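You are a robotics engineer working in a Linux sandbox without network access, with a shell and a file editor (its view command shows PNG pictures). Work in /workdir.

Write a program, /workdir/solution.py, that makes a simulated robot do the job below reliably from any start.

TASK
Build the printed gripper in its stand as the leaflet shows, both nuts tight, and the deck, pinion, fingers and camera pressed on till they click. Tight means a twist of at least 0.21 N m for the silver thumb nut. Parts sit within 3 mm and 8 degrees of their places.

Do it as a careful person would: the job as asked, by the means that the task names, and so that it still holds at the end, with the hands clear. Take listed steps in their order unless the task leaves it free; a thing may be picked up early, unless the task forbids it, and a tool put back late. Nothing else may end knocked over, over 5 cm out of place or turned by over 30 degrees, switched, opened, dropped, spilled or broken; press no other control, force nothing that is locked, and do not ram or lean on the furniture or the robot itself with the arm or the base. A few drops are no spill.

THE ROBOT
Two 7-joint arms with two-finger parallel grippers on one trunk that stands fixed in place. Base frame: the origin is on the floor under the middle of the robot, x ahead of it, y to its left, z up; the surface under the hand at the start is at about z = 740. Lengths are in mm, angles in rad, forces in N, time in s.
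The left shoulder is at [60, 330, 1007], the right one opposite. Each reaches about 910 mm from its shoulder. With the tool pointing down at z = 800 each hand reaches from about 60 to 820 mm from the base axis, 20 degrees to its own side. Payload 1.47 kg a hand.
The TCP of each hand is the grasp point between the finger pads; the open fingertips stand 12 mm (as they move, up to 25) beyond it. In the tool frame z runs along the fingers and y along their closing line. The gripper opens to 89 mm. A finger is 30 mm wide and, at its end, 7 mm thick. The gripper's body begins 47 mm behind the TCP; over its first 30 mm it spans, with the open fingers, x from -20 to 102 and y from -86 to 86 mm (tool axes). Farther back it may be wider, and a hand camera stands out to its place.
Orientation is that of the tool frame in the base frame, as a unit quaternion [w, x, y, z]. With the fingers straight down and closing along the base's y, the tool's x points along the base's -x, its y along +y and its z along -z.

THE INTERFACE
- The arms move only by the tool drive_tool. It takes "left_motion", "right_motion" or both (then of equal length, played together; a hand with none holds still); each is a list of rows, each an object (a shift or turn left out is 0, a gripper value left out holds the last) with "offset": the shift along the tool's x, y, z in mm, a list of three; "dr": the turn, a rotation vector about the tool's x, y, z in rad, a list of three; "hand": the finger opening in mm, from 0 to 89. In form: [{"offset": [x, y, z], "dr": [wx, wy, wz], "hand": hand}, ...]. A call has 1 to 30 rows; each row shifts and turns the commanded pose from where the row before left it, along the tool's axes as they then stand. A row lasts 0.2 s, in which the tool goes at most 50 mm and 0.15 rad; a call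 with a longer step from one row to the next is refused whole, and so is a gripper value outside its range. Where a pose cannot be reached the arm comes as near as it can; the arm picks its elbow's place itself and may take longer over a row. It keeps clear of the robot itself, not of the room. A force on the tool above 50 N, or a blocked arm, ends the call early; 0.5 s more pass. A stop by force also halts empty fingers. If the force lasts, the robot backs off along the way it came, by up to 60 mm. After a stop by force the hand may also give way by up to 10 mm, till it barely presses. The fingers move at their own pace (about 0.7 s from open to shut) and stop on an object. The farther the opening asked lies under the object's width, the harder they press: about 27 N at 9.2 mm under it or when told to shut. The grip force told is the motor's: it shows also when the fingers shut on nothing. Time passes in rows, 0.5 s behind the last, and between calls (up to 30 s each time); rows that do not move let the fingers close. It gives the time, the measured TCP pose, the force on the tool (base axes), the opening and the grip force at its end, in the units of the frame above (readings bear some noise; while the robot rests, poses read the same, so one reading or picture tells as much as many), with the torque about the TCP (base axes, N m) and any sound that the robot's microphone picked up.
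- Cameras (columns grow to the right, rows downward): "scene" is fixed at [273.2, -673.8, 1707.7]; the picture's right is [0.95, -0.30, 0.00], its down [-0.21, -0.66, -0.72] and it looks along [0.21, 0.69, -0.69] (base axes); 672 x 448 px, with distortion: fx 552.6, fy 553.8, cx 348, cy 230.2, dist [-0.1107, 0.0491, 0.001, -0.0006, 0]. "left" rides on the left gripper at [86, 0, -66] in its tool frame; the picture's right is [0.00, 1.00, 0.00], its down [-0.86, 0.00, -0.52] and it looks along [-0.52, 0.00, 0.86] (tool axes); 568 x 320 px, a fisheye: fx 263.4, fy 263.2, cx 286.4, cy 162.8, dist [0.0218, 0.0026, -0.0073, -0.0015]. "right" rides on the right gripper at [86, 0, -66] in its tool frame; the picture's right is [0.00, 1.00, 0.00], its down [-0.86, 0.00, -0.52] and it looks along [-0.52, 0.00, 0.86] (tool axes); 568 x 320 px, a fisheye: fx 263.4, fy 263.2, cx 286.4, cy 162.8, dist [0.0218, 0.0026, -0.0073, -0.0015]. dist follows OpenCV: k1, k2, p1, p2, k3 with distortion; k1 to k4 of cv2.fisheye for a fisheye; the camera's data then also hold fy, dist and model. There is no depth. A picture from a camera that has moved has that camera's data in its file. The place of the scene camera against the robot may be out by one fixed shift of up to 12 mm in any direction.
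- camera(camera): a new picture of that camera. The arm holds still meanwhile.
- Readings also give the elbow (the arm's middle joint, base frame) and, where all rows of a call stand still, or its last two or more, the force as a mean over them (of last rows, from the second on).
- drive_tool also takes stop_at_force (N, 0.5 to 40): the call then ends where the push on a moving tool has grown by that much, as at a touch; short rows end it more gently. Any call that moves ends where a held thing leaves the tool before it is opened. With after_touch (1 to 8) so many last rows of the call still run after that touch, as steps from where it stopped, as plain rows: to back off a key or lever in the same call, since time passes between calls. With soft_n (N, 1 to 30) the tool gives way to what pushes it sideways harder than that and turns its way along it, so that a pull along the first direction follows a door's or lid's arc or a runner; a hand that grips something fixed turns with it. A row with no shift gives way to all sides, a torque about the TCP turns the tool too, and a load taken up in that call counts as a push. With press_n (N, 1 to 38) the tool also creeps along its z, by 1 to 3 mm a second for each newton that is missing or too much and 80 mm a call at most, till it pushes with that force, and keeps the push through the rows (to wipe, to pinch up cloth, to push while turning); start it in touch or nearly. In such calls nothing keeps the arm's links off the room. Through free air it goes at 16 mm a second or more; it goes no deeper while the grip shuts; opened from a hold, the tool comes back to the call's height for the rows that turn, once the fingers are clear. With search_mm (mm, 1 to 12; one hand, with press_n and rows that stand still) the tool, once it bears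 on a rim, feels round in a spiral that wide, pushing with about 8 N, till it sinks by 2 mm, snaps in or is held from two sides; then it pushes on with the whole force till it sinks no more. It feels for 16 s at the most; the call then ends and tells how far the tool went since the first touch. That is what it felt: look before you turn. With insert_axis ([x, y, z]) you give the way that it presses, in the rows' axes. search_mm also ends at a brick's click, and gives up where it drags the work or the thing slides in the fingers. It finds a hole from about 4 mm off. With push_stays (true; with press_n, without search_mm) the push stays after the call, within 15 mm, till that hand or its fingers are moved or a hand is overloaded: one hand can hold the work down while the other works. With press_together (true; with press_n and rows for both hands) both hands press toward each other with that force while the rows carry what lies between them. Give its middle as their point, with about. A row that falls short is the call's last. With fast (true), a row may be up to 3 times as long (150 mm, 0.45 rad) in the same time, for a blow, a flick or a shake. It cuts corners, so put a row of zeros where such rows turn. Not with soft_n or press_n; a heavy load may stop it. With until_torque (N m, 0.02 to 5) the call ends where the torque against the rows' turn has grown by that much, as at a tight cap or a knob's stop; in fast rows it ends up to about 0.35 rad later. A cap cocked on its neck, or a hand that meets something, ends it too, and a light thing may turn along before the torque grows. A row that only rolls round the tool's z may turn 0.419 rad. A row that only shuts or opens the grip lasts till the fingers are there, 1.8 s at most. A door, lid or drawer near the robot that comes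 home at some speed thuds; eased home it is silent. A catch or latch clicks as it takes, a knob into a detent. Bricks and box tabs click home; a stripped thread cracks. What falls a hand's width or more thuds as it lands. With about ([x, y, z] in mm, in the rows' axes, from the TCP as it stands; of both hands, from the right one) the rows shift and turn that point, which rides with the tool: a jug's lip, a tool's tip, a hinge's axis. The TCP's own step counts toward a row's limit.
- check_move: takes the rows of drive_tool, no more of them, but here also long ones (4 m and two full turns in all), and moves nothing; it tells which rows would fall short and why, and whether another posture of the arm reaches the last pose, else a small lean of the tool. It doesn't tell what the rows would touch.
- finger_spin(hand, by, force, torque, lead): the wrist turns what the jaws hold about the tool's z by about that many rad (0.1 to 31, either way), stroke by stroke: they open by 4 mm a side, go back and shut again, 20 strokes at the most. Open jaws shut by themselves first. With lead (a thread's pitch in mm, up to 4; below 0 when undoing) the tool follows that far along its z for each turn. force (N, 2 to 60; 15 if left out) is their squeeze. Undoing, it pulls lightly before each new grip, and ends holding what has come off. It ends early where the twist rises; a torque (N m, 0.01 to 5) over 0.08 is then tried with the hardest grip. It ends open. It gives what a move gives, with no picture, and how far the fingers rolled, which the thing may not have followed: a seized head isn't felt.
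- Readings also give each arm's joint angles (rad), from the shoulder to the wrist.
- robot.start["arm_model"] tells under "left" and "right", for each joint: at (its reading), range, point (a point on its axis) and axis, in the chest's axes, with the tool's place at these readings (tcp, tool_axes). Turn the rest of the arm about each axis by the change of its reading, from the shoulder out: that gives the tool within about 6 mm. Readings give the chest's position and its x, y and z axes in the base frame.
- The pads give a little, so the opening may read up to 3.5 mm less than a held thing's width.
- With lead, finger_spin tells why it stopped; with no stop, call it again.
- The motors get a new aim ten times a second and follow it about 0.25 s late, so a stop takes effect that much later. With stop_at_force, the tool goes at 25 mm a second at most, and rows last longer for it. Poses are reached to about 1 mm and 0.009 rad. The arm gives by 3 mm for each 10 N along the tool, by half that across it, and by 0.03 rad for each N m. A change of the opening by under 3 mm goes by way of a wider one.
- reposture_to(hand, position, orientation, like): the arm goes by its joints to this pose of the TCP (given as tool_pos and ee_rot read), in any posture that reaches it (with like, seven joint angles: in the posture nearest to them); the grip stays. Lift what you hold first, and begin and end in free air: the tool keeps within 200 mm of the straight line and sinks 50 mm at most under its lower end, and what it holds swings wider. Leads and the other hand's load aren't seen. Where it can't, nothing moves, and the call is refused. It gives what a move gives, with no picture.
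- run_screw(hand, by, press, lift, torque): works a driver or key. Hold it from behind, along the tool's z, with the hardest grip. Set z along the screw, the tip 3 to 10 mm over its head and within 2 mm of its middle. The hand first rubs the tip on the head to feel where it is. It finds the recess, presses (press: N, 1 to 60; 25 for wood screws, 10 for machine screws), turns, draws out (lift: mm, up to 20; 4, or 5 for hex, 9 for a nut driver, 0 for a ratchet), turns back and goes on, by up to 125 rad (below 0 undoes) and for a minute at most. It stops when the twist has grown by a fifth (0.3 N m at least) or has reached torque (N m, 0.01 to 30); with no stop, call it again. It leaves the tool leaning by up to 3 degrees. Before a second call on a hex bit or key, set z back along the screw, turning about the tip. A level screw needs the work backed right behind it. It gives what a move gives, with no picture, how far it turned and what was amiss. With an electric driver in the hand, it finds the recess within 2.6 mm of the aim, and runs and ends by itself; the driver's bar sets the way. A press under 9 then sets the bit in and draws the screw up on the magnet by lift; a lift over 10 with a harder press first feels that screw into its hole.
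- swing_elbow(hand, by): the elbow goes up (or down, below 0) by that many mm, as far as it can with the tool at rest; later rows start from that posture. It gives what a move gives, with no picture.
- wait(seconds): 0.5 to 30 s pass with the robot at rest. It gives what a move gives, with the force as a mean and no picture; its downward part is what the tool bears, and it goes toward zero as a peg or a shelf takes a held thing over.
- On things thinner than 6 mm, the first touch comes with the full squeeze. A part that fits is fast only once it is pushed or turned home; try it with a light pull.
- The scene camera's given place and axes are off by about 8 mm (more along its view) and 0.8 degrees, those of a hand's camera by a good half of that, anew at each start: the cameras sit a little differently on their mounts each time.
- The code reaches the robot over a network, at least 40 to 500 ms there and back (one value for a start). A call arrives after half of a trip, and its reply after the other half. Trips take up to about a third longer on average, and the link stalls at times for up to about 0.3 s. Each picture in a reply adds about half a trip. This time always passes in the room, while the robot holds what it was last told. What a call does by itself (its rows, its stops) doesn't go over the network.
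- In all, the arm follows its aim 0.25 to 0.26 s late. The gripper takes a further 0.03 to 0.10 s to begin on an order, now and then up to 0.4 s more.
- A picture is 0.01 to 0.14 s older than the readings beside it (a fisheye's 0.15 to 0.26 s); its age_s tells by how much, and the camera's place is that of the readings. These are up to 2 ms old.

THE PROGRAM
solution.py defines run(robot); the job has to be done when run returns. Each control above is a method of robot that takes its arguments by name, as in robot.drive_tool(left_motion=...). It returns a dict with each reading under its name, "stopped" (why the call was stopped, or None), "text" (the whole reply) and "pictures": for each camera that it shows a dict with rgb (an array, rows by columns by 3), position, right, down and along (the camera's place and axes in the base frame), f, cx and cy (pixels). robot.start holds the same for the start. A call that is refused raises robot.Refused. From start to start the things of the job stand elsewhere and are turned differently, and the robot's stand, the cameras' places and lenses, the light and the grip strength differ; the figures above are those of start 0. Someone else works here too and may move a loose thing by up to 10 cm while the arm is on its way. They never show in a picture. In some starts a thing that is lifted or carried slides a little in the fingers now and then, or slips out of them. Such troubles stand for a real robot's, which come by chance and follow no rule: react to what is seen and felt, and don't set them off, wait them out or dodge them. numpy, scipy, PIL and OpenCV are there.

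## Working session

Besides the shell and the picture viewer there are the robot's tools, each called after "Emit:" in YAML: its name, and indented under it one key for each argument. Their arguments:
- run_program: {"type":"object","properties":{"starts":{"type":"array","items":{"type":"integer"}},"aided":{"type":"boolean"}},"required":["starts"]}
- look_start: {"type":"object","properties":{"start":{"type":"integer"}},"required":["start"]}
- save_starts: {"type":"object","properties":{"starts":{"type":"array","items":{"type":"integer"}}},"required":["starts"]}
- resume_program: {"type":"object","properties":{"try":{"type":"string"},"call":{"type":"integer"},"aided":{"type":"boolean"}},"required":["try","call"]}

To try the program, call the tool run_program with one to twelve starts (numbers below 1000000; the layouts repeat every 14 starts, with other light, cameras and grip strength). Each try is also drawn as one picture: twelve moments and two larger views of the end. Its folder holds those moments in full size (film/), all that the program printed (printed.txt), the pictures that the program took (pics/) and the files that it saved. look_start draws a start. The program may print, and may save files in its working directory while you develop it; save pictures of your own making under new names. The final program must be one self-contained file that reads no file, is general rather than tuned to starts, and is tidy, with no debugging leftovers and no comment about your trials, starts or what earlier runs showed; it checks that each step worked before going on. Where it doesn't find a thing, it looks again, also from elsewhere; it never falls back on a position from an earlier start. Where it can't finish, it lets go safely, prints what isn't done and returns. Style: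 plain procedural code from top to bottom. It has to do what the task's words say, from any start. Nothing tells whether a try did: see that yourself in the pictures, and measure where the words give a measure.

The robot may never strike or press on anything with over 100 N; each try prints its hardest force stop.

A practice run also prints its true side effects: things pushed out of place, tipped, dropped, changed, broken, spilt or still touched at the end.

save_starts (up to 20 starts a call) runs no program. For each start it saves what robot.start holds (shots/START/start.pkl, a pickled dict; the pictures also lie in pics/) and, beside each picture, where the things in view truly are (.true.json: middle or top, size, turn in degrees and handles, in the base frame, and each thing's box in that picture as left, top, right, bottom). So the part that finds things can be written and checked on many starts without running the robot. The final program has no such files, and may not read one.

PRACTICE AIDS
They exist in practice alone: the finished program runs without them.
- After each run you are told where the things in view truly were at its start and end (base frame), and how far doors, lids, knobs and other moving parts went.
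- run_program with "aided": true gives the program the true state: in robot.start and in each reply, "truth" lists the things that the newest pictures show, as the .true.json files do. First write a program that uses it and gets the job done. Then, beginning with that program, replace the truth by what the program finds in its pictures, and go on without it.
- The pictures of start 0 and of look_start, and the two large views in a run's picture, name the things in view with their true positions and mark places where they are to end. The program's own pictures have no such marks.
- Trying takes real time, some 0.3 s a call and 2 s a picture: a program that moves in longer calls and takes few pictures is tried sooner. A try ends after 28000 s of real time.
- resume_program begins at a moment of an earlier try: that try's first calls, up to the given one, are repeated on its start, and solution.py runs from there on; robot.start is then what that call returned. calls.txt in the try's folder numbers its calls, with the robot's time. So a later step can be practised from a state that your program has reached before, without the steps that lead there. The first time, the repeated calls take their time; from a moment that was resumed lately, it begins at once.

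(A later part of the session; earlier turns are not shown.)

```bash
cd /workdir; cat src/60_build.py
```

```text
# ---------------------------------------------------------------- building

# The leaflet's steps: the part, what it sits on and where, and the height over its seat at which it can first touch.
STEPS = (("case", "stand", shift(z=8), 8),
         ("motor", "case", shift(z=5), 43),
         ("deck", "case", shift(z=42), 23),
         ("pinion", "deck", shift(z=6.2), 17),
         ("back rack", "deck", shift(9, 16.5, 6.2), 13),
         ("front rack", "deck", HALF_TURN @ shift(9, 16.5, 6.2), 13),
         ("cover", "deck", shift(z=18.8), 26),
         ("right nut", "deck", shift(74, 0, 23.8), 7),
         ("left nut", "deck", shift(-74, 0, 23.8), 7),
         ("right finger", "back rack", shift(18.3, -7, 22), 16),
         ("left finger", "front rack", shift(18.3, -7, 22), 16),
         ("right tip", "right finger", shift(-8.1, -9.6, 35.7), 23),
         ("left tip", "left finger", shift(-8.1, -9.6, 35.7), 23),
         ("board", "deck", shift(0, 36.5, 3.3), 13),
         ("mast", "deck", shift(0, -38.1, 3.3), 13),
         ("camera", "mast", shift(z=49.5), 10))
LAST_STEP = {step[0].split()[-1]: index for index, step in enumerate(STEPS)}
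CLICKING = ("deck", "pinion", "finger", "camera")
WOBBLY = ("rack", "finger", "mast")
NUT_TORQUE, NUT_PITCH = 0.3, 1.0


def kind_of(name):
    return name.split()[-1]


def loose_parts(kind):
    return [t for t in W["things"] if t["kind"] == kind and not t["fixed"] and not t["hand"]]


def find_stand(views):
    """Finds the stand, and from close pictures of it the cameras' true places. Tells whether all that fits."""
    x, y = table_grid()[..., 0], table_grid()[..., 1]
    fits = candidates("stand", views, (x > 400) & (x < 800) & (y > -100) & (y < 400), 4)
    if not fits:
        return False
    stand = nearest_twin("stand", max(fits, key=lambda f: f[0])[1], turn(z=-90))
    aim = stand[:3, 3] + [0, 0, 10]
    close = [look_at("left", aim, 185, [(yaw, pitch), (yaw, 25)])
             for yaw, pitch in ((225, -15), (270, 0), (315, 20), (180, 5), (135, -15), (90, 0), (45, 20))]
    close += [look_at("right", aim, 240, [(yaw, 15), (yaw, 30), (yaw, 45)]) for yaw in (270, 225, 180)]
    close += [view for view in views if view["hand"] == "right" and shown("stand", stand, view) > 0.8]
    W["stand"], support = calibrate(stand, list(filter(None, close)))
    return support > 0.35


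def get_ready():
    """Finds the stand, the cameras' true places, the room and all parts."""
    for offset in (0, 30, -30):
        W["camera_error"] = {hand: np.eye(4) for hand in HANDS}
        views = survey_views(offset)
        if find_stand(views):
            break
    else:
        raise Trouble("the stand was not found")
    W["table"] = W["stand"][2, 3]
    W["built"]["stand"] = add_thing("stand", W["stand"], fixed=True)
    find_bounds(views)
    find_things(views)
    if any(map(missing, COUNTS)):
        views += survey_views(offset + 40)
        find_things(views)
    for kind, T in known():
        if kind == "cover" and T[2, 3] > W["table"] + 5:
            add_thing("rest", raised(T, -REST_HEIGHT), fixed=True)
    map_room(views)


def plan_use(goal, thing, pose):
    """How a part that lies at that pose is taken for its goal; or None."""
    if thing["kind"] == "board":
        return plan_turn(thing, pose)
    return plan_direct(thing, pose, [goal @ turn(z=a) for a in range(0, 360, PERIODS.get(thing["kind"], 360) or 30)])


def plan_ahead(thing, pose):
    """The same for the last step that takes such a part, with the gripper built up to there."""
    things, goals, index = W["things"], dict(stand=W["stand"]), LAST_STEP[thing["kind"]]
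    for name, on, offset, _ in STEPS:
        goals[name] = goals[on] @ offset
    used_up = {kind_of(s[0]) for s in STEPS[:index]} - {thing["kind"]}
    W["things"] = [t for t in things if t["kind"] not in used_up]
    for name, *_ in STEPS[:index]:
        add_thing(kind_of(name), goals[name], fixed=True)
    plan = plan_use(goals[STEPS[index][0]], thing, pose)
    W["things"] = things
    return plan


def make_room():
    """Moves aside the parts near the stand that would be out of the hands' reach once the deck is on."""
    for thing in [t for kind, index in LAST_STEP.items() if index > LAST_STEP["deck"] for t in loose_parts(kind)]:
        useful = functools.partial(plan_ahead, thing)
        for _ in range(3):
            in_the_way = apart(thing["pose"], W["stand"]) < 220 and not useful(thing["pose"])
            plan = plan_fetch(thing, useful) if in_the_way else None
            if plan is None:
                break
            fetch(thing, plan)


def gap_to(thing, other, pose):
    """How far a thing is from the other one at that pose, seen from above."""
    a, b = (apply(T, SHAPES[t["kind"]]["skin"])[:, :2] for t, T in ((thing, thing["pose"]), (other, pose)))
    return spatial.distance.cdist(a, b).min()


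def plans_for(kind, goal):
    """Ways toward having a part of that kind in the hand: take one, fetch one, or move a neighbour out of the way."""
    loose = sorted(loose_parts(kind), key=lambda t: apart(t["pose"], goal))
    if not loose:
        raise Trouble(f"no {kind} was seen")
    for thing in [t for t in W["things"] if t["perched"]]:
        yield thing, plan_fetch(thing, lambda P: True)
    for thing in loose:
        yield thing, plan_use(goal, thing, thing["pose"])
    for thing in loose:
        yield thing, plan_fetch(thing, functools.partial(plan_use, goal, thing))
    pairs = [(gap_to(thing, other, other["pose"]), thing, other)
             for thing in loose for k in LAST_STEP for other in loose_parts(k) if other is not thing]
    for gap, thing, other in sorted(pairs, key=lambda p: p[0]):
        if gap < 100:
            yield other, plan_fetch(other, lambda P: gap_to(thing, other, P) > gap + 30 and plan_ahead(other, P), [thing])


def pick_up(kind, goal):
    """Gets a part of that kind into the left hand, upright. Returns it and its goal."""
    for _ in range(8):
        thing, plan = next((p for p in plans_for(kind, goal) if p[1]), (None, None))
        if plan is None:
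            raise Trouble(f"no hand can take the {kind} as it lies")
        if "landing" in plan:
            fetch(thing, plan)
        elif take(thing, plan):
            if kind == "board":
                hand_over(thing)
            return thing, plan.get("goal", goal)
    raise Trouble(f"the {kind} could not be taken")


def line_up(thing, support, offset, depth):
    """Holds the part over its place and looks at both. Returns the part's goal as that picture has it."""
    goal = support["pose"] @ offset
    travel("left", hovering(goal @ inv(thing["in_hand"]), loaded_skin("left"), skyline(), depth + 30))
    view = look("left")
    check_hold(thing, view)
    others = known(support) + [(thing["kind"], view["tool"] @ thing["in_hand"])]
    freedom = (1, 1, 0, 1, 1, 0.5) if support["kind"] in WOBBLY else (0.5, 0.5, 0, 0, 0, 0.3)
    T, fit = refine(support["kind"], support["pose"], [view], freedom, others, (3, 2, 1.5, 1, 1))
    if fit < 0.4:
        return goal
    mouth = apply(T @ offset, [0, 0, depth]) - apply(goal, [0, 0, depth])
    return shift(*mouth[:2]) @ goal @ turn(z=wrap(heading(T) - heading(support["pose"])))


def off_seat(thing, goal):
    """From its goal to where the held part is."""
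    return (tool_pose("left") @ thing["in_hand"] - goal)[:3, 3]


def press(force):
    """Presses straight down with the left hand, giving way to the sides, and takes the load off again."""
    command("drive_tool", left_motion=[dict(offset=[0, 0, 0])] * 7, press_n=force, soft_n=2)
    relax("left")


def push_home(thing, goal, depth):
    """Pushes a part that bears on something while it keeps sinking, and harder only once it is well in."""
    kind = thing["kind"]
    forces = [6, 10] if kind == "deck" else [10, 20, 30] if kind in CLICKING else [10, 20]
    while forces:
        off = off_seat(thing, goal)
        home = "snap" in W["heard"] if kind in CLICKING else off[2] < 1
        if home or np.hypot(*off[:2]) > 3.5 or off[2] < -3 or (forces[0] > 10 and off[2] > min(depth - 3, 6)):
            return
        press(forces[0])
        if off[2] - off_seat(thing, goal)[2] < 2:
            forces.pop(0)


def feel_in(thing, goal, depth):
    """Lowers the held part into its place, aiming anew while it lands on the rim. Tells whether it is in."""
    spots = np.mgrid[-3:3.1:0.25, -3:3.1:0.25].transpose(1, 2, 0)
    chance, load = np.exp(-0.5 * np.linalg.norm(spots, axis=2) ** 2), load_on("left")
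    for attempt in range(4):
        aim = spots[np.unravel_index(ndimage.gaussian_filter(chance, 2).argmax(), chance.shape)]
        T = shift(*aim) @ goal @ inv(thing["in_hand"])
        carry("left", raised(T, depth + 4), step=4, stop_at_force=5)
        W["heard"] = ""
        move("left", raised(T, -5), step=max(1.0, (depth + 9) / 29), stop_at_force=5)
        landed = off_seat(thing, goal)
        if thing["kind"] == "nut":
            if np.hypot(*landed[:2]) < 0.75 + 0.2 * attempt and 3 < landed[2] < 7.5:
                return True
        else:
            push_home(thing, goal, depth)
            off = off_seat(thing, goal)
            if "snap" in W["heard"] or np.hypot(*off[:2]) < 3.5 and -4 < off[2] < (4.5 if thing["kind"] == "deck" else 2.5):
                return True
            chance *= 0.1 + ramp(np.linalg.norm(spots - landed[:2], axis=2), 0.3, 1.5)
        if is_caught("left", load):
            if thing["kind"] != "nut":
                press(30)
            return True
        carry("left", raised(aim_of("left"), max(0, depth + 4 - off_seat(thing, goal)[2])), step=4)
    return False


def press_deck(deck):
    """Presses the deck down over the case's pegs with the fingertips till it clicks."""
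    ready_grip("left", 40)
    grips = [deck["pose"] @ grip_at((0, 0, 18.8), 0, 40, angle) for angle in ACROSS_X]
    T = min(grips, key=lambda T: abs(wrap(heading(T) - heading(tool_pose("left")))))
    travel("left", raised(T, 35))
    carry("left", raised(T, 8), step=4, stop_at_force=5)
    move("left", raised(T, -8), step=1, stop_at_force=5)
    for force in (10, 20, 30):
        if "snap" not in W["heard"]:
            press(force)
    rise("left")


def tighten():
    """Spins the nut between the left hand's fingers down its stud. One that doesn't run down and come tight is undone."""
    rolled = 0.0
    for _ in range(5):
        reply = command("finger_spin", hand="left", by=31, force=15, torque=NUT_TORQUE, lead=NUT_PITCH)
        rolled += reply["fingers rolled"]
        if reply["stopped"]:
            break
    relax("left")
    if "rose to the torque" in str(reply["stopped"]) and rolled > 20:
        return True
    command("finger_spin", hand="left", by=-min(rolled + 4, 31), force=40, torque=2 * NUT_TORQUE, lead=-NUT_PITCH)
    relax("left")
    set_grip("left", 36)
    return False


def seen_at(thing, goal, views):
    """The pose of a built-in part near its goal, and how well it fits the pictures."""
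    freedom = (1, 1, 0, 0, 0, 2 * (PERIODS.get(thing["kind"]) != 0))
    T, fit = refine(thing["kind"], goal, views, (1, 1, 1, 1, 1, freedom[5]), known(thing))
    return refine(thing["kind"], goal, views, freedom, known(thing))[0], fit * (np.linalg.norm((T - goal)[:3, 3]) < 3.5)


def is_astray(thing, goal, views):
    """Whether the pictures show a part clearly better beside or above its goal than at it."""
    kind, middle = thing["kind"], SHAPES[thing["kind"]]["middle"]
    at_goal, _ = judge(kind, goal, views, known(thing), (1, 1, 1, 2, 2, 2))
    score, T = climb(kind, goal, views, known(thing))
    return len(views) > 1 and score > at_goal + 0.15 and np.linalg.norm(apply(T, middle) - apply(goal, middle)) > 4.5


def put_in(thing, goal, support, depth):
    """Puts the part that the left hand holds in its place, and checks that it sits there."""
    kind, offset = thing["kind"], inv(support["pose"]) @ goal
    for _ in range(3):
        goal = line_up(thing, support, offset, depth)
        if feel_in(thing, goal, depth):
            break
    else:
        W["fallen"].add(kind)
        raise Trouble(f"the {kind} did not go in")
    let_go("left", 3.5)
    thing.update(pose=goal, fixed=True, perched=False)
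    tight = kind == "nut" and tighten()
    rise("left")
    if kind == "deck" and "snap" not in W["heard"]:
        press_deck(thing)
    felt = tight or "snap" in W["heard"]
    views = [look("left")] + ([] if felt else views_around(goal[:3, 3] + [0, 0, 15], 180, (225, 135)))
    pose, fit = seen_at(thing, goal, views)
    if not felt and (fit < 0.3 or kind == "nut" or is_astray(thing, goal, views)):
        forget(thing)
        W["fallen"].add(kind)
        raise Trouble(f"the {kind} does not sit in its place")
    thing.update(pose=pose if fit >= 0.3 else goal, done=felt or kind not in CLICKING)


def start_up(robot):
    W.update(robot=robot, read=robot.start, arms=robot.start["arm_model"], chest=np.array(robot.start["chest position"]),
             table=740.0, room=np.full(FLOOR_CELLS, 805.0, np.float32), things=[], built={}, fallen=set(), mistaken=[],
             wood={}, aim={}, heard="", at_work=None, bias={hand: np.zeros(3) for hand in HANDS})


def lower_and_leave(thing):
    """Lowers a held part straight down till it rests on something, and leaves it there."""
    hand = thing["hand"]
    height = apply(tool_pose(hand), loaded_skin(hand))[:, 2].min() - W["table"]
    move(hand, raised(aim_of(hand), -height - 4), step=3, stop_at_force=4)
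    let_go(hand, 4)
    W["fallen"].add(thing["kind"])
    rise(hand)


def free_hands():
    """Lifts the hands clear, sets down what they hold and opens them."""
    for hand in HANDS:
        relax(hand)
        thing = held_by(hand)
        if thing is None:
            set_grip(hand, opening_of(hand) + 8)
        keep_clear(hand, loaded_skin(hand))
        if thing is not None:
            kind, G = thing["kind"], inv(thing["in_hand"])
            as_held = tool_pose(hand) @ thing["in_hand"]
            rests = upright_rests(kind) + side_rests(kind) + [laid(kind, shift(*-as_held[:3, 3]) @ as_held)]
            landings = (plan_landing(hand, thing, G, thing["width"], rest, lambda P: True)
                        for rest in rests if lean(rest @ G @ DOWN) < MOST_TILT)
            landing = next(filter(None, landings), None)
            if landing is None:
                lower_and_leave(thing)
            else:
                set_down(thing, *landing)


def look_again(offset, kind, goal):
    """Finds the loose parts anew, and has a close look at those that may have fallen."""
    for hand in HANDS:
        ready_grip(hand, 89)
    find_things(survey_views(offset))
    for thing in [t for k in LAST_STEP for t in loose_parts(k)]:
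        if thing["kind"] in W["fallen"] or is_toppled(thing["kind"], thing["pose"]):
            study(thing)
    if missing(kind) > 0:
        find_fallen(kind, goal)
    W["fallen"] = {k for k in W["fallen"] if missing(k) > 0}


def build_step(name, on, offset, depth):
    """Does one step of the leaflet. After any trouble it looks at the table anew and starts the step over."""
    kind, support = kind_of(name), W["built"][on]
    for attempt in range(7):
        try:
            if attempt:
                free_hands()
                look_again(30 * (attempt % 2), kind, support["pose"] @ offset)
            if name in ("case", "deck"):
                make_room()
            thing, goal = pick_up(kind, support["pose"] @ offset)
            put_in(thing, goal, support, depth)
            W["built"][name] = thing
            return
        except SETBACKS as trouble:
            print(f"{name}: {trouble}")
    raise Trouble(f"the {name} could not be put in")


def clear_hands():
    """Leaves both hands empty and away from the work."""
    for _ in range(4):
        try:
            free_hands()
            for hand in HANDS:
                travel(hand, PARKED[hand])
            return
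        except SETBACKS as trouble:
            print(f"clearing the hands: {trouble}")
    for thing in filter(None, map(held_by, HANDS)):
        with contextlib.suppress(*SETBACKS):
            lower_and_leave(thing)


def run(robot):
    start_up(robot)
    try:
        get_ready()
        for step in STEPS:
            build_step(*step)
    except SETBACKS as trouble:
        print(f"Stopped: {trouble}.")
    clear_hands()
    undone = [name for name, *_ in STEPS if not W["built"].get(name, {}).get("done")]
    print("Not done: " + ", ".join(undone) + "." if undone else "The gripper is built.")
```

```bash
cd /workdir; grep -n "finge " runs/024_start37/dev.txt | cut -c1-700 | head; echo; grep -h "finge " runs/02[1-4]*/dev.txt | sed -e 's/.*w [0-9.]* [0-9.-]*//' | sed -e 's/fingers rolled.*//' | sort | uniq -c | sort -rn | head -20; grep -n "finger_spin" runs/024_start37/calls.txt | head
```

```text
282:[289]   finge l n=0 {'by': 31, 'force': 15, 'torque': 0.3, 'lead': 1.0} [605.6, 66.7, 850.6] F [0.3, -0.2, 0.7] M [-0.03, 0.01, 0.07] w 41.3 0.1  fingers rolled=19.373 | strokes=7
283:[290]   finge l n=0 {'by': 31, 'force': 15, 'torque': 0.3, 'lead': 1.0} [604.1, 66.2, 850.1] F [-0.3, -0.7, -0.8] M [-0.02, 0.0, 0.0] w 40.8 0.1  fingers rolled=18.85 | strokes=8
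284:[291]   finge l n=0 {'by': 31, 'force': 15, 'torque': 0.3, 'lead': 1.0} [602.6, 66.5, 849.9] F [-0.2, 0.0, 0.0] M [0.01, -0.03, -0.02] w 41.6 0.2  fingers rolled=15.708 | strokes=6
285:[292]   finge l n=0 {'by': 31, 'force': 15, 'torque': 0.3, 'lead': 1.0} [603.6, 65.8, 850.2] F [0.7, -0.9, 0.7] M [0.0, 0.01, 0.01] w 41.7 0.1 the twist at the wrist rose to the torque asked for fingers rolled=7.679 | strokes=6
372:[379]   finge l n=0 {'by': 31, 'force': 15, 'torque': 0.3, 'lead': 1.0} [605.3, 215.0, 850.9] F [-0.1, 0.2, 0.4] M [0.01, 0.01, -0.03] w 41.5 0.0  fingers rolled=19.199 | strokes=7
373:[380]   finge l n=0 {'by': 31, 'force': 15, 'torque': 0.3, 'lead': 1.0} [604.6, 214.4, 848.1] F [-0.6, -0.1, 0.9] M [-0.03, -0.02, 0.01] w 41.5 0.1  fingers rolled=15.708 | strokes=6
374:[381]   finge l n=0 {'by': 31, 'force': 15, 'torque': 0.3, 'lead': 1.0} [605.7, 214.9, 847.6] F [-0.3, 0.6, -0.2] M [-0.02, 0.02, -0.04] w 41.5 0.1 it turns too hard, or the strokes slip, at about 0.28 N m fingers rolled=3.665 | strokes=4
376:[383]   finge l n=0 {'by': -31, 'force': 40, 'torque': 0.6, 'lead': -1.0} [604.1, 214.2, 851.0] F [0.3, 0.1, 0.7] M [0.06, 0.0, 0.0] w 41.5 0.0  fingers rolled=-16.93 | strokes=6

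    112   
     58  the twist at the wrist rose to the torque asked for 
      3   stops so far=1 | 
      2  the twist at the wrist rose to the torque asked for stops so far=1 | 
      1  it turns too hard, or the strokes slip, at about 0.28 N m 
289:289 620.9 s finger_spin
290:290 698.9 s finger_spin
291:291 766.4 s finger_spin
292:292 823.3 s finger_spin
379:379 1001.8 s finger_spin
380:380 1060.8 s finger_spin
381:381 1094.8 s finger_spin
383:383 1163.6 s finger_spin
```

```bash
cd /workdir; cat src/50_handling.py
```

```text
# ---------------------------------------------------------------- taking and setting down

ACROSS_Y, ACROSS_X, ALL_ROUND = (0, 180), (90, 270), tuple(range(0, 360, 30))
# Where the fingers take a part as it rests on the table: a point in it, its width there, the turns of the hand, and
# the fingertips' height for putting it in (None for a grip that only serves to fetch it).
GRIPS = dict(case=[((0, 0, 30), 56, ACROSS_X, 22), ((-23, 0, 32), 44, ACROSS_Y, None)],
             motor=[((0, 0, 22), 35, ACROSS_Y + ACROSS_X, 15)],
             deck=[((x, 0, 11), 54, ACROSS_Y, 4) for x in (41, -41)] + [((x, 0, 11), 54, ACROSS_Y, None) for x in (66, -66)]
             + [((0, -46, 10), 22, ACROSS_X, None), ((0, 45, 10), 46, ACROSS_X, None)],
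             pinion=[((0, 0, 17), 16.2, ALL_ROUND, 13.8)],
             rack=[((21.15, 2.4, 26), 8.2, ACROSS_Y, 16), ((21.15, 2.4, 26), 11.7, ACROSS_X, 16),
                   ((-8, 0, 7), 12.8, ACROSS_Y, None)],
             cover=[((0, 0, 3), 54, ACROSS_Y, 0.8)] + [((x, 0, 3), 54, ACROSS_Y, None) for x in (22, -22, 44, -44, 62, -62)],
             nut=[((0, 0, 17), 28, ALL_ROUND, 10)],
             finger=[((0, 0, 11), 35, ACROSS_Y, 4), ((0, 0, 11), 26, ACROSS_X, None),
                     ((-8.1, -9.6, 46), 15.8, ACROSS_Y, None), ((-8.1, -9.6, 46), 9.8, ACROSS_X, None)],
             tip=[((0, 0, 15), 22.7, ACROSS_Y, 8), ((0, 0, 15), 16.8, ACROSS_X, 8)],
             board=[((0, -22, 0), 36, ACROSS_X, None), ((0, -20, 0), 40, ACROSS_Y, None)],
             mast=[((0, 0, 40), 12, ACROSS_X + ACROSS_Y, 36)],
             camera=[((0, 0, 12), 26, ALL_ROUND, 5)])
ASIDE = dict(mast=(7, -7))  # held near the pads' edge, to keep the hand off the gripper's fingers
# How far the fingers open beyond a part on each side, and how far they keep from other things: best first.
ROOM = ((6, 6), (5, 3), (3.5, 1))
MOST_TILT = 63  # of the tool, off upright
BETWEEN_PADS = (3, 0.5, 3, 0.5, 5, 0.5)  # a held part's freedom along and about the tool's axes


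def grip_at(point, beyond, width, angle, pitch=0, roll=0):
    """The tool's pose in a part's frame, with the fingertips that far beyond the point."""
    return shift(*point) @ turn(z=angle) @ DOWN @ turn(y=pitch) @ turn(x=roll) @ shift(z=beyond - fingertip(width))


def upright_grips(kind):
    return [(grip_at(point, point[2] - height, width, angle) @ shift(x=aside), width)
            for point, width, angles, height in GRIPS[kind] if height is not None
            for angle, aside in itertools.product(angles, ASIDE.get(kind, [0]))]


def slant_of(T):
    """How far the fingers' closing line is off level."""
    return abs(np.degrees(np.arcsin(T[2, 1])))


def tilted_grips(kind, T):
    """Grips on an upright part at T, the steepest and deepest first: (grip, width, roll)."""
    frame = turn(x=-90 * (kind == "board"))
    depths = (12, 9, 6, 3) + (2, 0, -3) * (kind in ("board", "cover"))  # a plate can be held by the pads' corners
    grips = []
    for (point, width, angles, _), pitch, roll in itertools.product(GRIPS[kind], range(-165, 181, 15),
                                                                    (0, 5, -5, 10, -10, 14, -14)):
        lever = np.linalg.norm((apply(frame, point) - SHAPES[kind]["middle"])[:2])
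        for angle in angles:
            G = frame @ grip_at(point, 0, width, angle, pitch, roll)
            tilt, slant = lean(T @ G @ DOWN), slant_of(T @ G)
            for beyond in depths if tilt < 50 and slant < 15 else ():
                bite = beyond + (beyond < 3) * 16 * abs((T @ G)[2, 0]) - width / 2 * np.sin(np.radians(slant))
                if bite > (3 if kind == "board" else 1):
                    cost = tilt + 3 * slant + 3 * abs(roll) - 2 * beyond + 0.2 * lever
                    grips.append((cost, G @ shift(z=beyond), width, roll))
    return [g[1:] for g in sorted(grips, key=lambda g: g[0])]


def surface(kind):
    """Points all over a part's surface, about 2 mm apart."""
    patches = []
    for low, high in SHAPES[kind]["solids"]:
        for i in range(len(low)):
            bottom = np.linspace(low[i - 1], low[i], 2 + int(np.linalg.norm(low[i] - low[i - 1]) / 2.5))
            top = np.linspace(high[i - 1], high[i], len(bottom))
            for a, b in ((bottom, top), (bottom, low.mean(0)), (top, high.mean(0))):
                patches.append(np.linspace(a, b, 2 + int(np.linalg.norm(a - b, axis=1).max() / 2.5)).reshape(-1, 3))
    points = np.vstack(patches)
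    return points[np.unique(np.round(points / 1.5), axis=0, return_index=True)[1]]


@functools.cache
def toppled_grips(kind, up):
    """The same for a toppled part with that direction of it pointing up, found from its shape."""
    points, grips = surface(kind), []
    frames = [turn(z=angle) for angle in sides_of(kind)] + [turn(x=90), turn(x=-90)]
    for R in (frame @ turn(y=pitch) for frame in frames for pitch in range(0, 360, 15)):
        _, slant, steepness = np.degrees(np.arcsin(np.clip(up @ R[:3, :3], -1, 1)))
        if 90 + steepness > MOST_TILT or abs(slant) > 46:
            continue
        x, y, z = apply(inv(R), points).T
        for across, tip in itertools.product(np.arange(x.min() - 10, x.max() + 10, 3),
                                             np.arange(z.min() + 4, min(z.max() + 4, z.min() + 45), 2)):
            inside = np.minimum(16 - np.abs(x - across), tip - z)  # how far within the pads' outline
            covered = np.flatnonzero(inside > 0)
            if len(covered) < 20:
                continue
            low, high = y[covered].min(), y[covered].max()
            sides = covered[y[covered] < low + 0.3], covered[y[covered] > high - 0.3]
            bite = min(inside[side].max() for side in sides)
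            a, b = (np.array([x[side].mean(), z[side].mean()]) for side in sides)
            if bite > 2.5 and np.linalg.norm(a - b) < 5 and 7 < high - low < 70:
                lever = np.linalg.norm(a - [x.mean(), z.mean()])
                grips.append((0.1 * steepness + abs(slant) - 3 * min(bite, 8) + 0.3 * lever,
                              R @ shift(across, (low + high) / 2, tip - fingertip(high - low)), high - low, 0))
    return [g[1:] for g in sorted(grips, key=lambda g: g[0])]


def sides_of(kind):
    return ALL_ROUND if PERIODS.get(kind) in (0, 30) else ACROSS_X + ACROSS_Y


def is_toppled(kind, T):
    return lean(T) > 5 if kind != "board" else abs(T[2, 1]) < 0.99


def surroundings(thing, pose, margin):
    """The terrain with the part at that pose: grown by the margin, and grown more for hovering."""
    return terrain(margin, thing, [(thing["kind"], pose, 1)]), skyline(thing, [(thing["kind"], pose, 10)])


def workable(hand, T, width, gap, grounds, points=None):
    """The pose to hover at, if the hand can come down to T and shut or open there; else None."""
    ground, wide = grounds
    opened = hand_skin(round(width + 2 * gap))
    if (headroom(apply(T, opened), ground) < 0.5
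            or apply(T, hand_skin(round(width)))[:, 2].min() < W["table"] + 0.7):
        return None
    above = hovering(T, opened if points is None else np.vstack([opened, points]), wide)
    if above[2, 3] < T[2, 3] + 150 and reachable(hand, T, ground) and reachable(hand, above, ground):
        return above
    return None


def plan_direct(thing, pose, goals):
    """How the left hand takes the part at that pose from above, to put it in at one of the goals; or None."""
    if is_toppled(thing["kind"], pose):
        return None
    skin, at_goal, allowed = SHAPES[thing["kind"]]["skin"], (terrain(1, thing), skyline(thing)), {}
    for gap, margin in ROOM:
        grounds, plans = surroundings(thing, pose, margin), []
        for index, (G, width) in enumerate(upright_grips(thing["kind"])):
            above = workable("left", pose @ G, width, gap, grounds)
            for goal in goals if above is not None else ():
                key = np.round(goal @ G, 1).tobytes()
                if key not in allowed:
                    allowed[key] = workable("left", goal @ G, width, 3.5, at_goal, apply(inv(G), skin)) is not None
                if allowed[key]:
                    turns = abs(wrap(heading(above) - heading(tool_pose("left")))) + abs(heading(goal @ G))
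                    plans.append((turns + 1000 * (width != GRIPS[thing["kind"]][0][1]),
                                  dict(hand="left", grip=G, width=width, gap=gap, above=above, goal=goal)))
        if plans:
            return min(plans, key=lambda p: p[0])[1]
    return None


def plan_turn(thing, pose):
    """How the right hand takes the lying board by its contact end, to hold it up for the left; or None."""
    if is_toppled("board", pose):
        return None
    up = np.sign(pose[2, 1])
    G = grip_at((0, 0, 2), 5.2, 36, 90, 90 * up)
    twists = sorted((0, 180), key=lambda twist: (G @ turn(z=twist))[2, 0])  # best with the camera under the board
    for (gap, margin), twist in itertools.product(ROOM, twists):
        above = workable("right", pose @ G @ turn(z=twist), 36, gap, surroundings(thing, pose, margin))
        if above is not None:
            return dict(hand="right", grip=G @ turn(z=twist), width=36, gap=gap, above=above)
    return None


def free_spots(thing, shunned):
    """Places on the table in front of the robot, those with most room first, far from the shunned things."""
    ground = terrain(1, thing, [("deck", W["stand"], 30)] + [(t["kind"], t["pose"], 60) for t in shunned])
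    free = ndimage.distance_transform_edt(ground[::5, ::5] < W["table"] + 1) * 5
    x, y = np.mgrid[370:620:20, -220:360:20].reshape(2, -1)
    room = free[((x - FLOOR_CORNER[0]) // 5).astype(int), ((y - FLOOR_CORNER[1]) // 5).astype(int)]
    radius = np.linalg.norm(SHAPES[thing["kind"]]["size"][:2]) / 2
    merit = np.minimum(room, radius + 50) - 0.1 * np.hypot(x - 480, y - 20)
    spots = []
    for i in np.argsort(-merit):
        if all(np.hypot(x[i] - a, y[i] - b) > 50 for a, b in spots):
            spots.append((x[i], y[i]))
    return spots[:8]


def drop_at(T, width):
    """How far over the table a part has to be let go, for the fingertips at T (with the table at 0) to stay off it."""
    return max(0.0, 1 - apply(T, hand_skin(round(width)))[:, 2].min())


def plan_landing(hand, thing, G, width, rest, useful, shunned=()):
    """A useful pose on the table for the part, and the tool's pose for leaving it there; or None."""
    G = inv(rest) @ raised(rest @ G, drop_at(rest @ G, width))
    skin, grounds, tries = SHAPES[thing["kind"]]["skin"], (terrain(8, thing), skyline(thing)), 0
    for x, y in free_spots(thing, shunned):
        poses = [shift(x, y, W["table"]) @ turn(z=angle) @ rest for angle in range(0, 360, 30)]
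        for P in sorted(poses, key=lambda P: abs(wrap(heading(P @ G) - heading(thing["pose"] @ G)))):
            if (tries < 12 and headroom(apply(P, skin), grounds[0]) > -1
                    and workable(hand, P @ G, width, 4, grounds, apply(inv(G), skin)) is not None):
                if useful(P):
                    return P, P @ G
                tries += 1
    return None


def upright_rests(kind):
    return [laid(kind, turn(x=angle)) for angle in ((90, -90) if kind == "board" else (0,))]


def side_rests(kind):
    return [laid(kind, turn(y=90) @ turn(z=angle)) for angle in sides_of(kind)]


def ways_to_fetch(thing, pose, rests):
    """The ways a hand can take the part at that pose and then hold it in one of the resting poses."""
    kind, options, tried = thing["kind"], [], set()
    toppled = is_toppled(kind, pose)
    for G, width, roll in toppled_grips(kind, tuple(pose[2, :3].round(2))) if toppled else tilted_grips(kind, pose):
        release, most = G @ turn(x=-roll), np.inf if roll else 3 if toppled else 0.3
        if drop_at(raised(pose @ G, -W["table"]), width) < 0.3:
            options += [(G, width, release, rest) for rest in rests
                        if lean(rest @ G @ DOWN) < MOST_TILT and slant_of(rest @ release) < (46 if toppled else 5)
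                        and drop_at(rest @ release, width) < most]
    for gap, margin in ROOM[1:]:
        grounds = surroundings(thing, pose, margin)
        for (G, width, release, rest), hand in itertools.product(options, nearer_hands(pose[:3, 3])):
            way = hand, *G[:3, :3].round(1).ravel()
            above = None if way in tried else workable(hand, pose @ G, width, gap, grounds)
            if above is not None:
                tried.add(way)
                yield dict(hand=hand, grip=G, width=width, gap=gap, above=above, release=release, rest=rest)


def plan_fetch(thing, useful, shunned=()):
    """How either hand takes the part as it lies and sets it down where it is of use; or None.

    A toppled part that can't be set upright at once is first laid on its side, or just taken into the open.
    """
    kind, pose = thing["kind"], thing["pose"]
    stages = [(upright_rests(kind), useful)]
    if is_toppled(kind, pose):
        stages += [(side_rests(kind), lambda P: any(ways_to_fetch(thing, P, upright_rests(kind)))),
                   ([laid(kind, shift(*-pose[:3, 3]) @ pose)], lambda P: apart(P, pose) > 40)]
    for rests, test in stages:
        for plan in itertools.islice(ways_to_fetch(thing, pose, rests), 8):
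            landing = plan_landing(plan["hand"], thing, plan["release"], plan["width"], plan["rest"], test, shunned)
            if landing is not None:
                return dict(plan, landing=landing)
    return None


def inspect(thing, view):
    """Finds a loose part anew in a close picture."""
    kind, T, others = thing["kind"], thing["pose"], known(thing)
    middle = apply(T, SHAPES[kind]["middle"])
    if thing["perched"]:
        score, T = judge(kind, T, [view], others, (2, 2, 0.5, 2, 2, 3))
    elif is_toppled(kind, T):
        score, T = search(kind, middle, 10, [view], [(shift(*-middle[:2], -W["table"]) @ T, 360)], others,
                          turns=np.arange(-30, 31, 7.5))
    else:
        starts = T, search(kind, middle, 10, [view], rests_at(kind, middle), others)[1]
        score, T = max((climb(kind, U, [view], others, FLAT) for U in starts), key=lambda f: f[0])
        if score < 0.55 and toppled_poses(kind):
            lying, _ = search(kind, middle, 10, [view], toppled_poses(kind), others)
            score *= lying < score + 0.1
    thing["score"] = score
    least = 0.2 if kind == "nut" and is_toppled(kind, T) else 0.33  # a nut's flanks mirror the table
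    if score < least + 0.2 * (np.linalg.norm(apply(T, SHAPES[kind]["middle"]) - middle) > 4):
        W["fallen"].add(kind)
        raise Trouble(f"the {kind} is not as it was")
    if kind == "board":  # its green block is on its back and its grey heat sink on its front
        face = apply(inv(camera_pose(view)) @ T, np.mgrid[-8:9:2, 6:7, 25:36:2].reshape(3, -1).T)
        T = T if sample(likeness(view, kind), pixels(view, face)).mean() > 0.4 else T @ HALF_TURN
    return T


def nearest_twin(kind, T, like):
    """Of the poses in which the part looks the same as at T, the one nearest to the other pose."""
    period = PERIODS.get(kind, 360) or 1
    return max((T @ turn(z=a) for a in range(0, 360, period)), key=lambda U: np.trace(U[:3, :3].T @ like[:3, :3]))


def load_on(hand):
    """The downward force on the tool at rest."""
    return -command("wait", seconds=0.5)[hand + "_mean force"][2]


def is_caught(hand, load):
    """Lifts the held part a little. If the gripper comes along with it, sets it back and says so."""
    T = aim_of(hand)
    move(hand, raised(T, 6), step=3)
    caught = load_on(hand) > load + 3
    if caught:
        move(hand, T, step=1)
    return caught


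def take(thing, plan):
    """Takes a part as planned. Returns False, with nothing taken, if it doesn't lie as the plan expects."""
    hand, kind, width = plan["hand"], thing["kind"], plan["width"]
    ready_grip(hand, width + 2 * plan["gap"])
    travel(hand, plan["above"])
    expected = thing["pose"]
    thing["pose"] = nearest_twin(kind, inspect(thing, look(hand)), expected)
    T = thing["pose"] @ plan["grip"]
    above = workable(hand, T, width, plan["gap"], surroundings(thing, thing["pose"], 1))
    if above is None or apart(expected, thing["pose"]) > 8 or np.linalg.norm(rotvec(inv(expected) @ thing["pose"])) > 20:
        return False
    if move(hand, above) or move(hand, T, step=4, stop_at_force=8) and tool_pose(hand)[2, 3] > T[2, 3] + 3:
        move(hand, above)
        W["fallen"].add(kind)
        raise Trouble(f"the fingers met something on their way down to the {kind}")
    set_grip(hand, width - 10)
    if not width - 6 < opening_of(hand) < width + 4:
        set_grip(hand, width + 2 * plan["gap"])
        move(hand, above)
        W["fallen"].add(kind)
        raise Trouble(f"the fingers did not shut on the {kind}")
    view = look(hand)
    freedom = (2, 2, 0, 0, 0, 4 * (PERIODS.get(kind) != 0))
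    hold(thing, refine(kind, thing["pose"], [view], freedom, known(thing))[0], width, view)
    if thing["perched"] and kind != "motor" and is_caught(hand, 0):
        let_go(hand, plan["gap"])
        thing.update(fixed=True, perched=False)
        raise Trouble(f"the {kind} is stuck on the gripper")
    rise(hand)
    return True


def hold(thing, pose, width, view):
    """Notes that the hand which took this picture holds the part at that pose, and where its edges show."""
    seen, _ = refine(thing["kind"], pose, [view], BETWEEN_PADS, axes=view["tool"])
    uv, normals = edge_pixels(view, inv(camera_pose(view)) @ seen, *visible_edges(thing["kind"], seen, view))
    thing.update(pose=pose, hand=view["hand"], width=width, in_hand=inv(view["tool"]) @ pose, as_seen=inv(pose) @ seen,
                 outline=(uv, normals, *nearest_edges(view, uv, normals, 1.5)))


def has_slid(thing, view):
    """Whether most of the held part's edges have moved in the picture since it was taken."""
    uv, normals, before, contrast = thing["outline"]
    now, strength = nearest_edges(view, uv, normals, 1.5)
    weight = ramp(contrast, 3, 10) * normals[:, 1] ** 2
    return weight @ ((np.abs(now - before) > 0.7) | (strength < 3)) > 0.55 * (weight.sum() + 1)


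def check_hold(thing, view):
    """Corrects a part's pose in the hand if the picture shows that it has slid or turned between the pads."""
    if not has_slid(thing, view):
        return
    kind, tool = thing["kind"], view["tool"]
    T, pads = tool @ thing["in_hand"] @ thing["as_seen"], tool @ shift(z=15)
    fits = [(0.003 * abs(z), *refine(kind, tool @ shift(z=z) @ inv(tool) @ T, [view], (0, 0.5, 2, 0.5, 0, 0.5), axes=tool))
            for z in range(-6, 17, 2)]
    fits += [(0.15 + 0.003 * (abs(x) + abs(angle)),
              *refine(kind, pads @ shift(x, 0, z) @ turn(y=angle) @ inv(pads) @ T, [view], BETWEEN_PADS, axes=tool))
             for x, z, angle in itertools.product((-4, 0, 4), (-3, 0, 3, 6, 9), (-16, -8, 0, 8, 16))]
    _, U, support = max(fits, key=lambda f: f[2] - f[0])
    if support > 0.35 and np.abs(apply(U, SHAPES[kind]["corners"]) - apply(T, SHAPES[kind]["corners"])).max() > 0.8:
        thing["in_hand"] = inv(tool) @ U @ inv(thing["as_seen"])


def let_go(hand, gap):
    thing = held_by(hand)
    thing.update(pose=tool_pose(hand) @ thing["in_hand"], hand=None)
    set_grip(hand, thing["width"] + 2 * gap)


def set_down(thing, landing, T):
    """Sets the held part down at the landing, where the tool would be at T if the part had not slid."""
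    hand, planned = thing["hand"], thing["in_hand"]
    travel(hand, hovering(T, loaded_skin(hand), skyline()))
    check_hold(thing, look(hand))
    T = T @ planned @ inv(thing["in_hand"])
    low = raised(T, W["table"] - apply(T, loaded_skin(hand))[:, 2].min())
    if not move(hand, raised(low, 5), step=4, stop_at_force=5):
        move(hand, raised(low, -4), step=0.8, stop_at_force=3)
    early = tool_pose(hand)[2, 3] - low[2, 3]
    if early > 15:
        add_thing("block", shift(*landing[:2, 3], W["table"] + early))
        raise Trouble(f"something lies where the {thing['kind']} was to be set down")
    let_go(hand, 4)
    thing.update(pose=landing, perched=False)
    rise(hand)


def fetch(thing, plan):
    """Takes a part and sets it down as planned."""
    doubtful = thing["perched"] or is_toppled(thing["kind"], thing["pose"])
    if take(thing, plan):
        set_down(thing, *plan["landing"])
        if doubtful:
            study(thing)


def hand_over(thing):
    """Turns the board upright in the right hand and takes it from above with the left."""
    board = shift(450, 0, W["table"] + 190)
    board = board if (board @ inv(thing["in_hand"]))[1, 2] > 0 else board @ HALF_TURN
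    G = max((grip_at((0, 10, 28), 4, 36, angle) for angle in ACROSS_X), key=lambda G: (board @ G)[1, 0])
    ready_grip("left", 50)
    travel("right", board @ inv(thing["in_hand"]))
    check_hold(thing, look("right"))
    W["at_work"] = None
    try:
        travel("left", raised(board @ G, 90))
        carry("left", raised(board @ G, 35))
        view, board = look("left"), tool_pose("right") @ thing["in_hand"]
        board, support = max((refine("board", shift(0, y, z) @ board, [view], (3, 2, 2, 3, 1, 1), spreads=(4, 3, 2, 1.5, 1, 1))
                              for y, z in itertools.product((-2, 0, 2), repeat=2)), key=lambda f: f[1])
        if support < 0.35:
            raise Trouble("the board was not seen in the right hand")
        carry("left", raised(board @ G, 30))
        carry("left", board @ G, step=3, stop_at_force=5)
        set_grip("left", 26)
        if opening_of("left") < 30:
            raise Trouble("the left hand did not get hold of the board")
        let_go("right", 8)
        carry("right", aim_of("right") @ shift(z=-70))
    finally:
        W["at_work"] = "right"
    view = look("left")
    hold(thing, refine("board", view["tool"] @ inv(G), [view], (2, 1, 0, 0.5, 0, 0.5), axes=view["tool"])[0], 36, view)
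```

```bash
cd /workdir; cat src/10_head.py src/25_arms.py
```

```text
"""Builds the printed gripper in its stand, step by step as the leaflet shows.

Every part is found by fitting its shape to the edges in the hand cameras' pictures.
The left hand puts the parts in from straight above. A part that it cannot take like
that is first set down in front of the stand, by either hand.

Poses are 4 x 4 matrices. Lengths are in mm, angles in degrees, joint angles in rad.
"""
import contextlib
import functools
import itertools

import cv2
import numpy as np
from scipy import ndimage, optimize, spatial
from scipy.spatial.transform import Rotation

HANDS = ("left", "right")
W = {}  # the robot, its last readings and all that is known of the table


class Trouble(Exception):
    """A step did not work."""


class Refusal(Trouble):
    """The robot would not make a move."""


SETBACKS = (Trouble, ValueError, IndexError)  # the last two come from pictures in which nothing can be fitted


# ---------------------------------------------------------------- poses

def shift(x=0.0, y=0.0, z=0.0):
    T = np.eye(4)
    T[:3, 3] = x, y, z
    return T


def turn(x=0.0, y=0.0, z=0.0):
    T = np.eye(4)
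    T[:3, :3] = cv2.Rodrigues(np.radians([x, y, z]))[0]
    return T


def nudge(v):
    return shift(*v[:3]) @ turn(*v[3:6])


def raised(T, by):
    return shift(z=by) @ T


def inv(T):
    return np.linalg.inv(T)


def apply(T, points):
    return np.asarray(points, float) @ T[:3, :3].T + T[:3, 3]


def rotvec(T):
    return np.degrees(Rotation.from_matrix(T[:3, :3]).as_rotvec())


def wrap(angle, period=360.0):
    return (angle + period / 2) % period - period / 2


def heading(T):
    return np.degrees(np.arctan2(T[1, 0], T[0, 0]))


def lean(T):
    return np.degrees(np.arccos(np.clip(T[2, 2], -1, 1)))


def apart(A, B):
    return np.hypot(*(A[:2, 3] - B[:2, 3]))


DOWN, HALF_TURN = turn(y=180), turn(z=180)


# ---------------------------------------------------------------- the arms

def command(name, **arguments):
    """Calls one of the robot's controls, keeps its readings and notices a part that has left the fingers."""
    try:
        W["read"] = getattr(W["robot"], name)(**arguments)
    except W["robot"].Refused as refusal:
        raise Refusal(f"{name} was refused: {refusal}")
    W["heard"] += str(W["read"].get("heard") or "")
    for thing in filter(None, map(held_by, HANDS)):
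        if opening_of(thing["hand"]) < thing["width"] - 5:
            forget(thing)
            W["fallen"].add(thing["kind"])
            W["aim"].clear()
            raise Trouble(f"the {thing['kind']} slipped out of the fingers")
    return W["read"]


def held_by(hand):
    return next((t for t in W["things"] if t["hand"] == hand), None)


def forget(thing):
    W["things"] = [t for t in W["things"] if t is not thing]


def tool_pose(hand):
    """The tool's pose as its camera has it: the arm's own readings are out by a millimetre or two."""
    T = shift(*W["read"][hand + "_tool_pos"] + W["bias"][hand])
    T[:3, :3] = Rotation.from_quat(np.roll(W["read"][hand + "_ee_rot"], -1)).as_matrix()
    return T


def opening_of(hand):
    return W["read"][hand + "_grip_width"]


def joints_of(hand):
    return np.array(W["read"][hand + "_joint angles"], float)


def shoulder(hand):
    return np.add(W["arms"][hand]["point"][0], W["chest"])


def forward(hand, q):
    """The tool's pose at these joint angles, and a point and the direction of each joint's axis."""
    model, R, t = W["arms"][hand], np.eye(3), W["chest"]
    points, axes = np.array(model["point"], float), np.array(model["axis"], float)
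    for i in range(7):
        step = cv2.Rodrigues(axes[i] * (q[i] - model["at"][i]))[0]
        points[i], axes[i], t = R @ points[i] + t, R @ axes[i], R @ (points[i] - step @ points[i]) + t
        R = R @ step
    T = shift(*R @ model["tcp"] + t)
    T[:3, :3] = R @ np.transpose(model["tool_axes"])
    return T, points, axes


def posture(hand, T):
    """Joint angles that reach T with the elbow up and some room to spare, or None."""
    side = -1 if hand == "left" else 1
    out = T[:3, 3] - 250 * T[:3, 2] - shoulder(hand)
    if np.linalg.norm(out) > 735:
        return None
    bearing = np.degrees(np.arctan2(out[1], out[0]))
    upright = T @ DOWN
    twist = np.degrees(np.arctan2(upright[1, 0] - upright[0, 1], upright[0, 0] + upright[1, 1]))
    q = np.array([side * np.radians(bearing), 0.4, 0, 1.6, 0, 1.1, -side * np.radians(wrap(twist - 180 - bearing))])
    low, high = np.transpose(W["arms"][hand]["range"]) + [[0.1], [-0.1]]
    low[3], low[2], high[2] = 0.6, 0, 0
    for _ in range(40):
        now, points, axes = forward(hand, q)
        error = np.r_[T[:3, 3] - now[:3, 3], 300 * cv2.Rodrigues(T[:3, :3] @ now[:3, :3].T)[0][:, 0]]
        if np.linalg.norm(error) < 1:
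            return q
        J = np.r_[np.cross(axes, now[:3, 3] - points).T, 300 * axes.T] * (high > low)
        step = J.T @ np.linalg.solve(J @ J.T + 100 * np.eye(6), error)
        q = np.clip(q + step * min(1, 0.4 / np.abs(step).max()), low, high)
        if not low[6] < q[6] < high[6] and np.linalg.norm(error[:3]) < 20:  # the elbow makes up for the wrist's stop
            low[2], high[2], low[6], high[6] = -0.5, 0.5, q[6], q[6]
    return None


def aim_of(hand):
    """The pose that the arm was last told to hold, from which its next row starts."""
    return shift(*W["bias"][hand]) @ W["aim"][hand] if hand in W["aim"] else tool_pose(hand)


def move(hand, T, step=20.0, rest=0, **options):
    """Moves the tool straight to T, step mm in a row, and rests for some rows. Returns why it was stopped, or None."""
    start = aim_of(hand)
    way, spin = T[:3, 3] - start[:3, 3], np.radians(rotvec(inv(start) @ T))
    n = int(max(np.linalg.norm(way) / step, np.linalg.norm(spin) / 0.08)) + 1
    rows = [dict(offset=(way / n @ start[:3, :3] @ cv2.Rodrigues(spin * i / n)[0]).tolist(), dr=(spin / n).tolist())
            for i in range(n)] + [dict(offset=[0, 0, 0])] * rest
    for first in range(0, len(rows), 30):
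        stopped = command("drive_tool", **{hand + "_motion": rows[first:first + 30]}, **options)["stopped"]
        if stopped:
            share = (tool_pose(hand) - start)[:3, 3] @ way / max(way @ way, 1e-6)
            T = shift(*way * share) @ start @ turn(*np.degrees(spin) * np.clip(share, 0, 1))
            break
    W["aim"][hand] = shift(*-W["bias"][hand]) @ T
    return stopped


def carry(hand, T, **options):
    stopped = move(hand, T, **options)
    if stopped:
        raise Trouble(f"the {hand} hand was stopped: {stopped}")


def reposture(hand, T, joints):
    """Takes the arm to T by its joints. Returns why it was stopped, or None."""
    aim = shift(*-W["bias"][hand]) @ T
    quaternion = np.roll(Rotation.from_matrix(aim[:3, :3]).as_quat(), 1)
    stopped = command("reposture_to", hand=hand, position=aim[:3, 3].tolist(), orientation=quaternion.tolist(),
                      like=joints.tolist())["stopped"]
    W["aim"][hand] = shift(*-W["bias"][hand]) @ tool_pose(hand) if stopped else aim
    return stopped


def relax(hand):
    """Lets the arm rest where it is, without pushing."""
    reposture(hand, tool_pose(hand), joints_of(hand))


def set_grip(hand, opening):
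    command("drive_tool", **{hand + "_motion": [dict(hand=float(np.clip(opening, 0, 89)))]})
```

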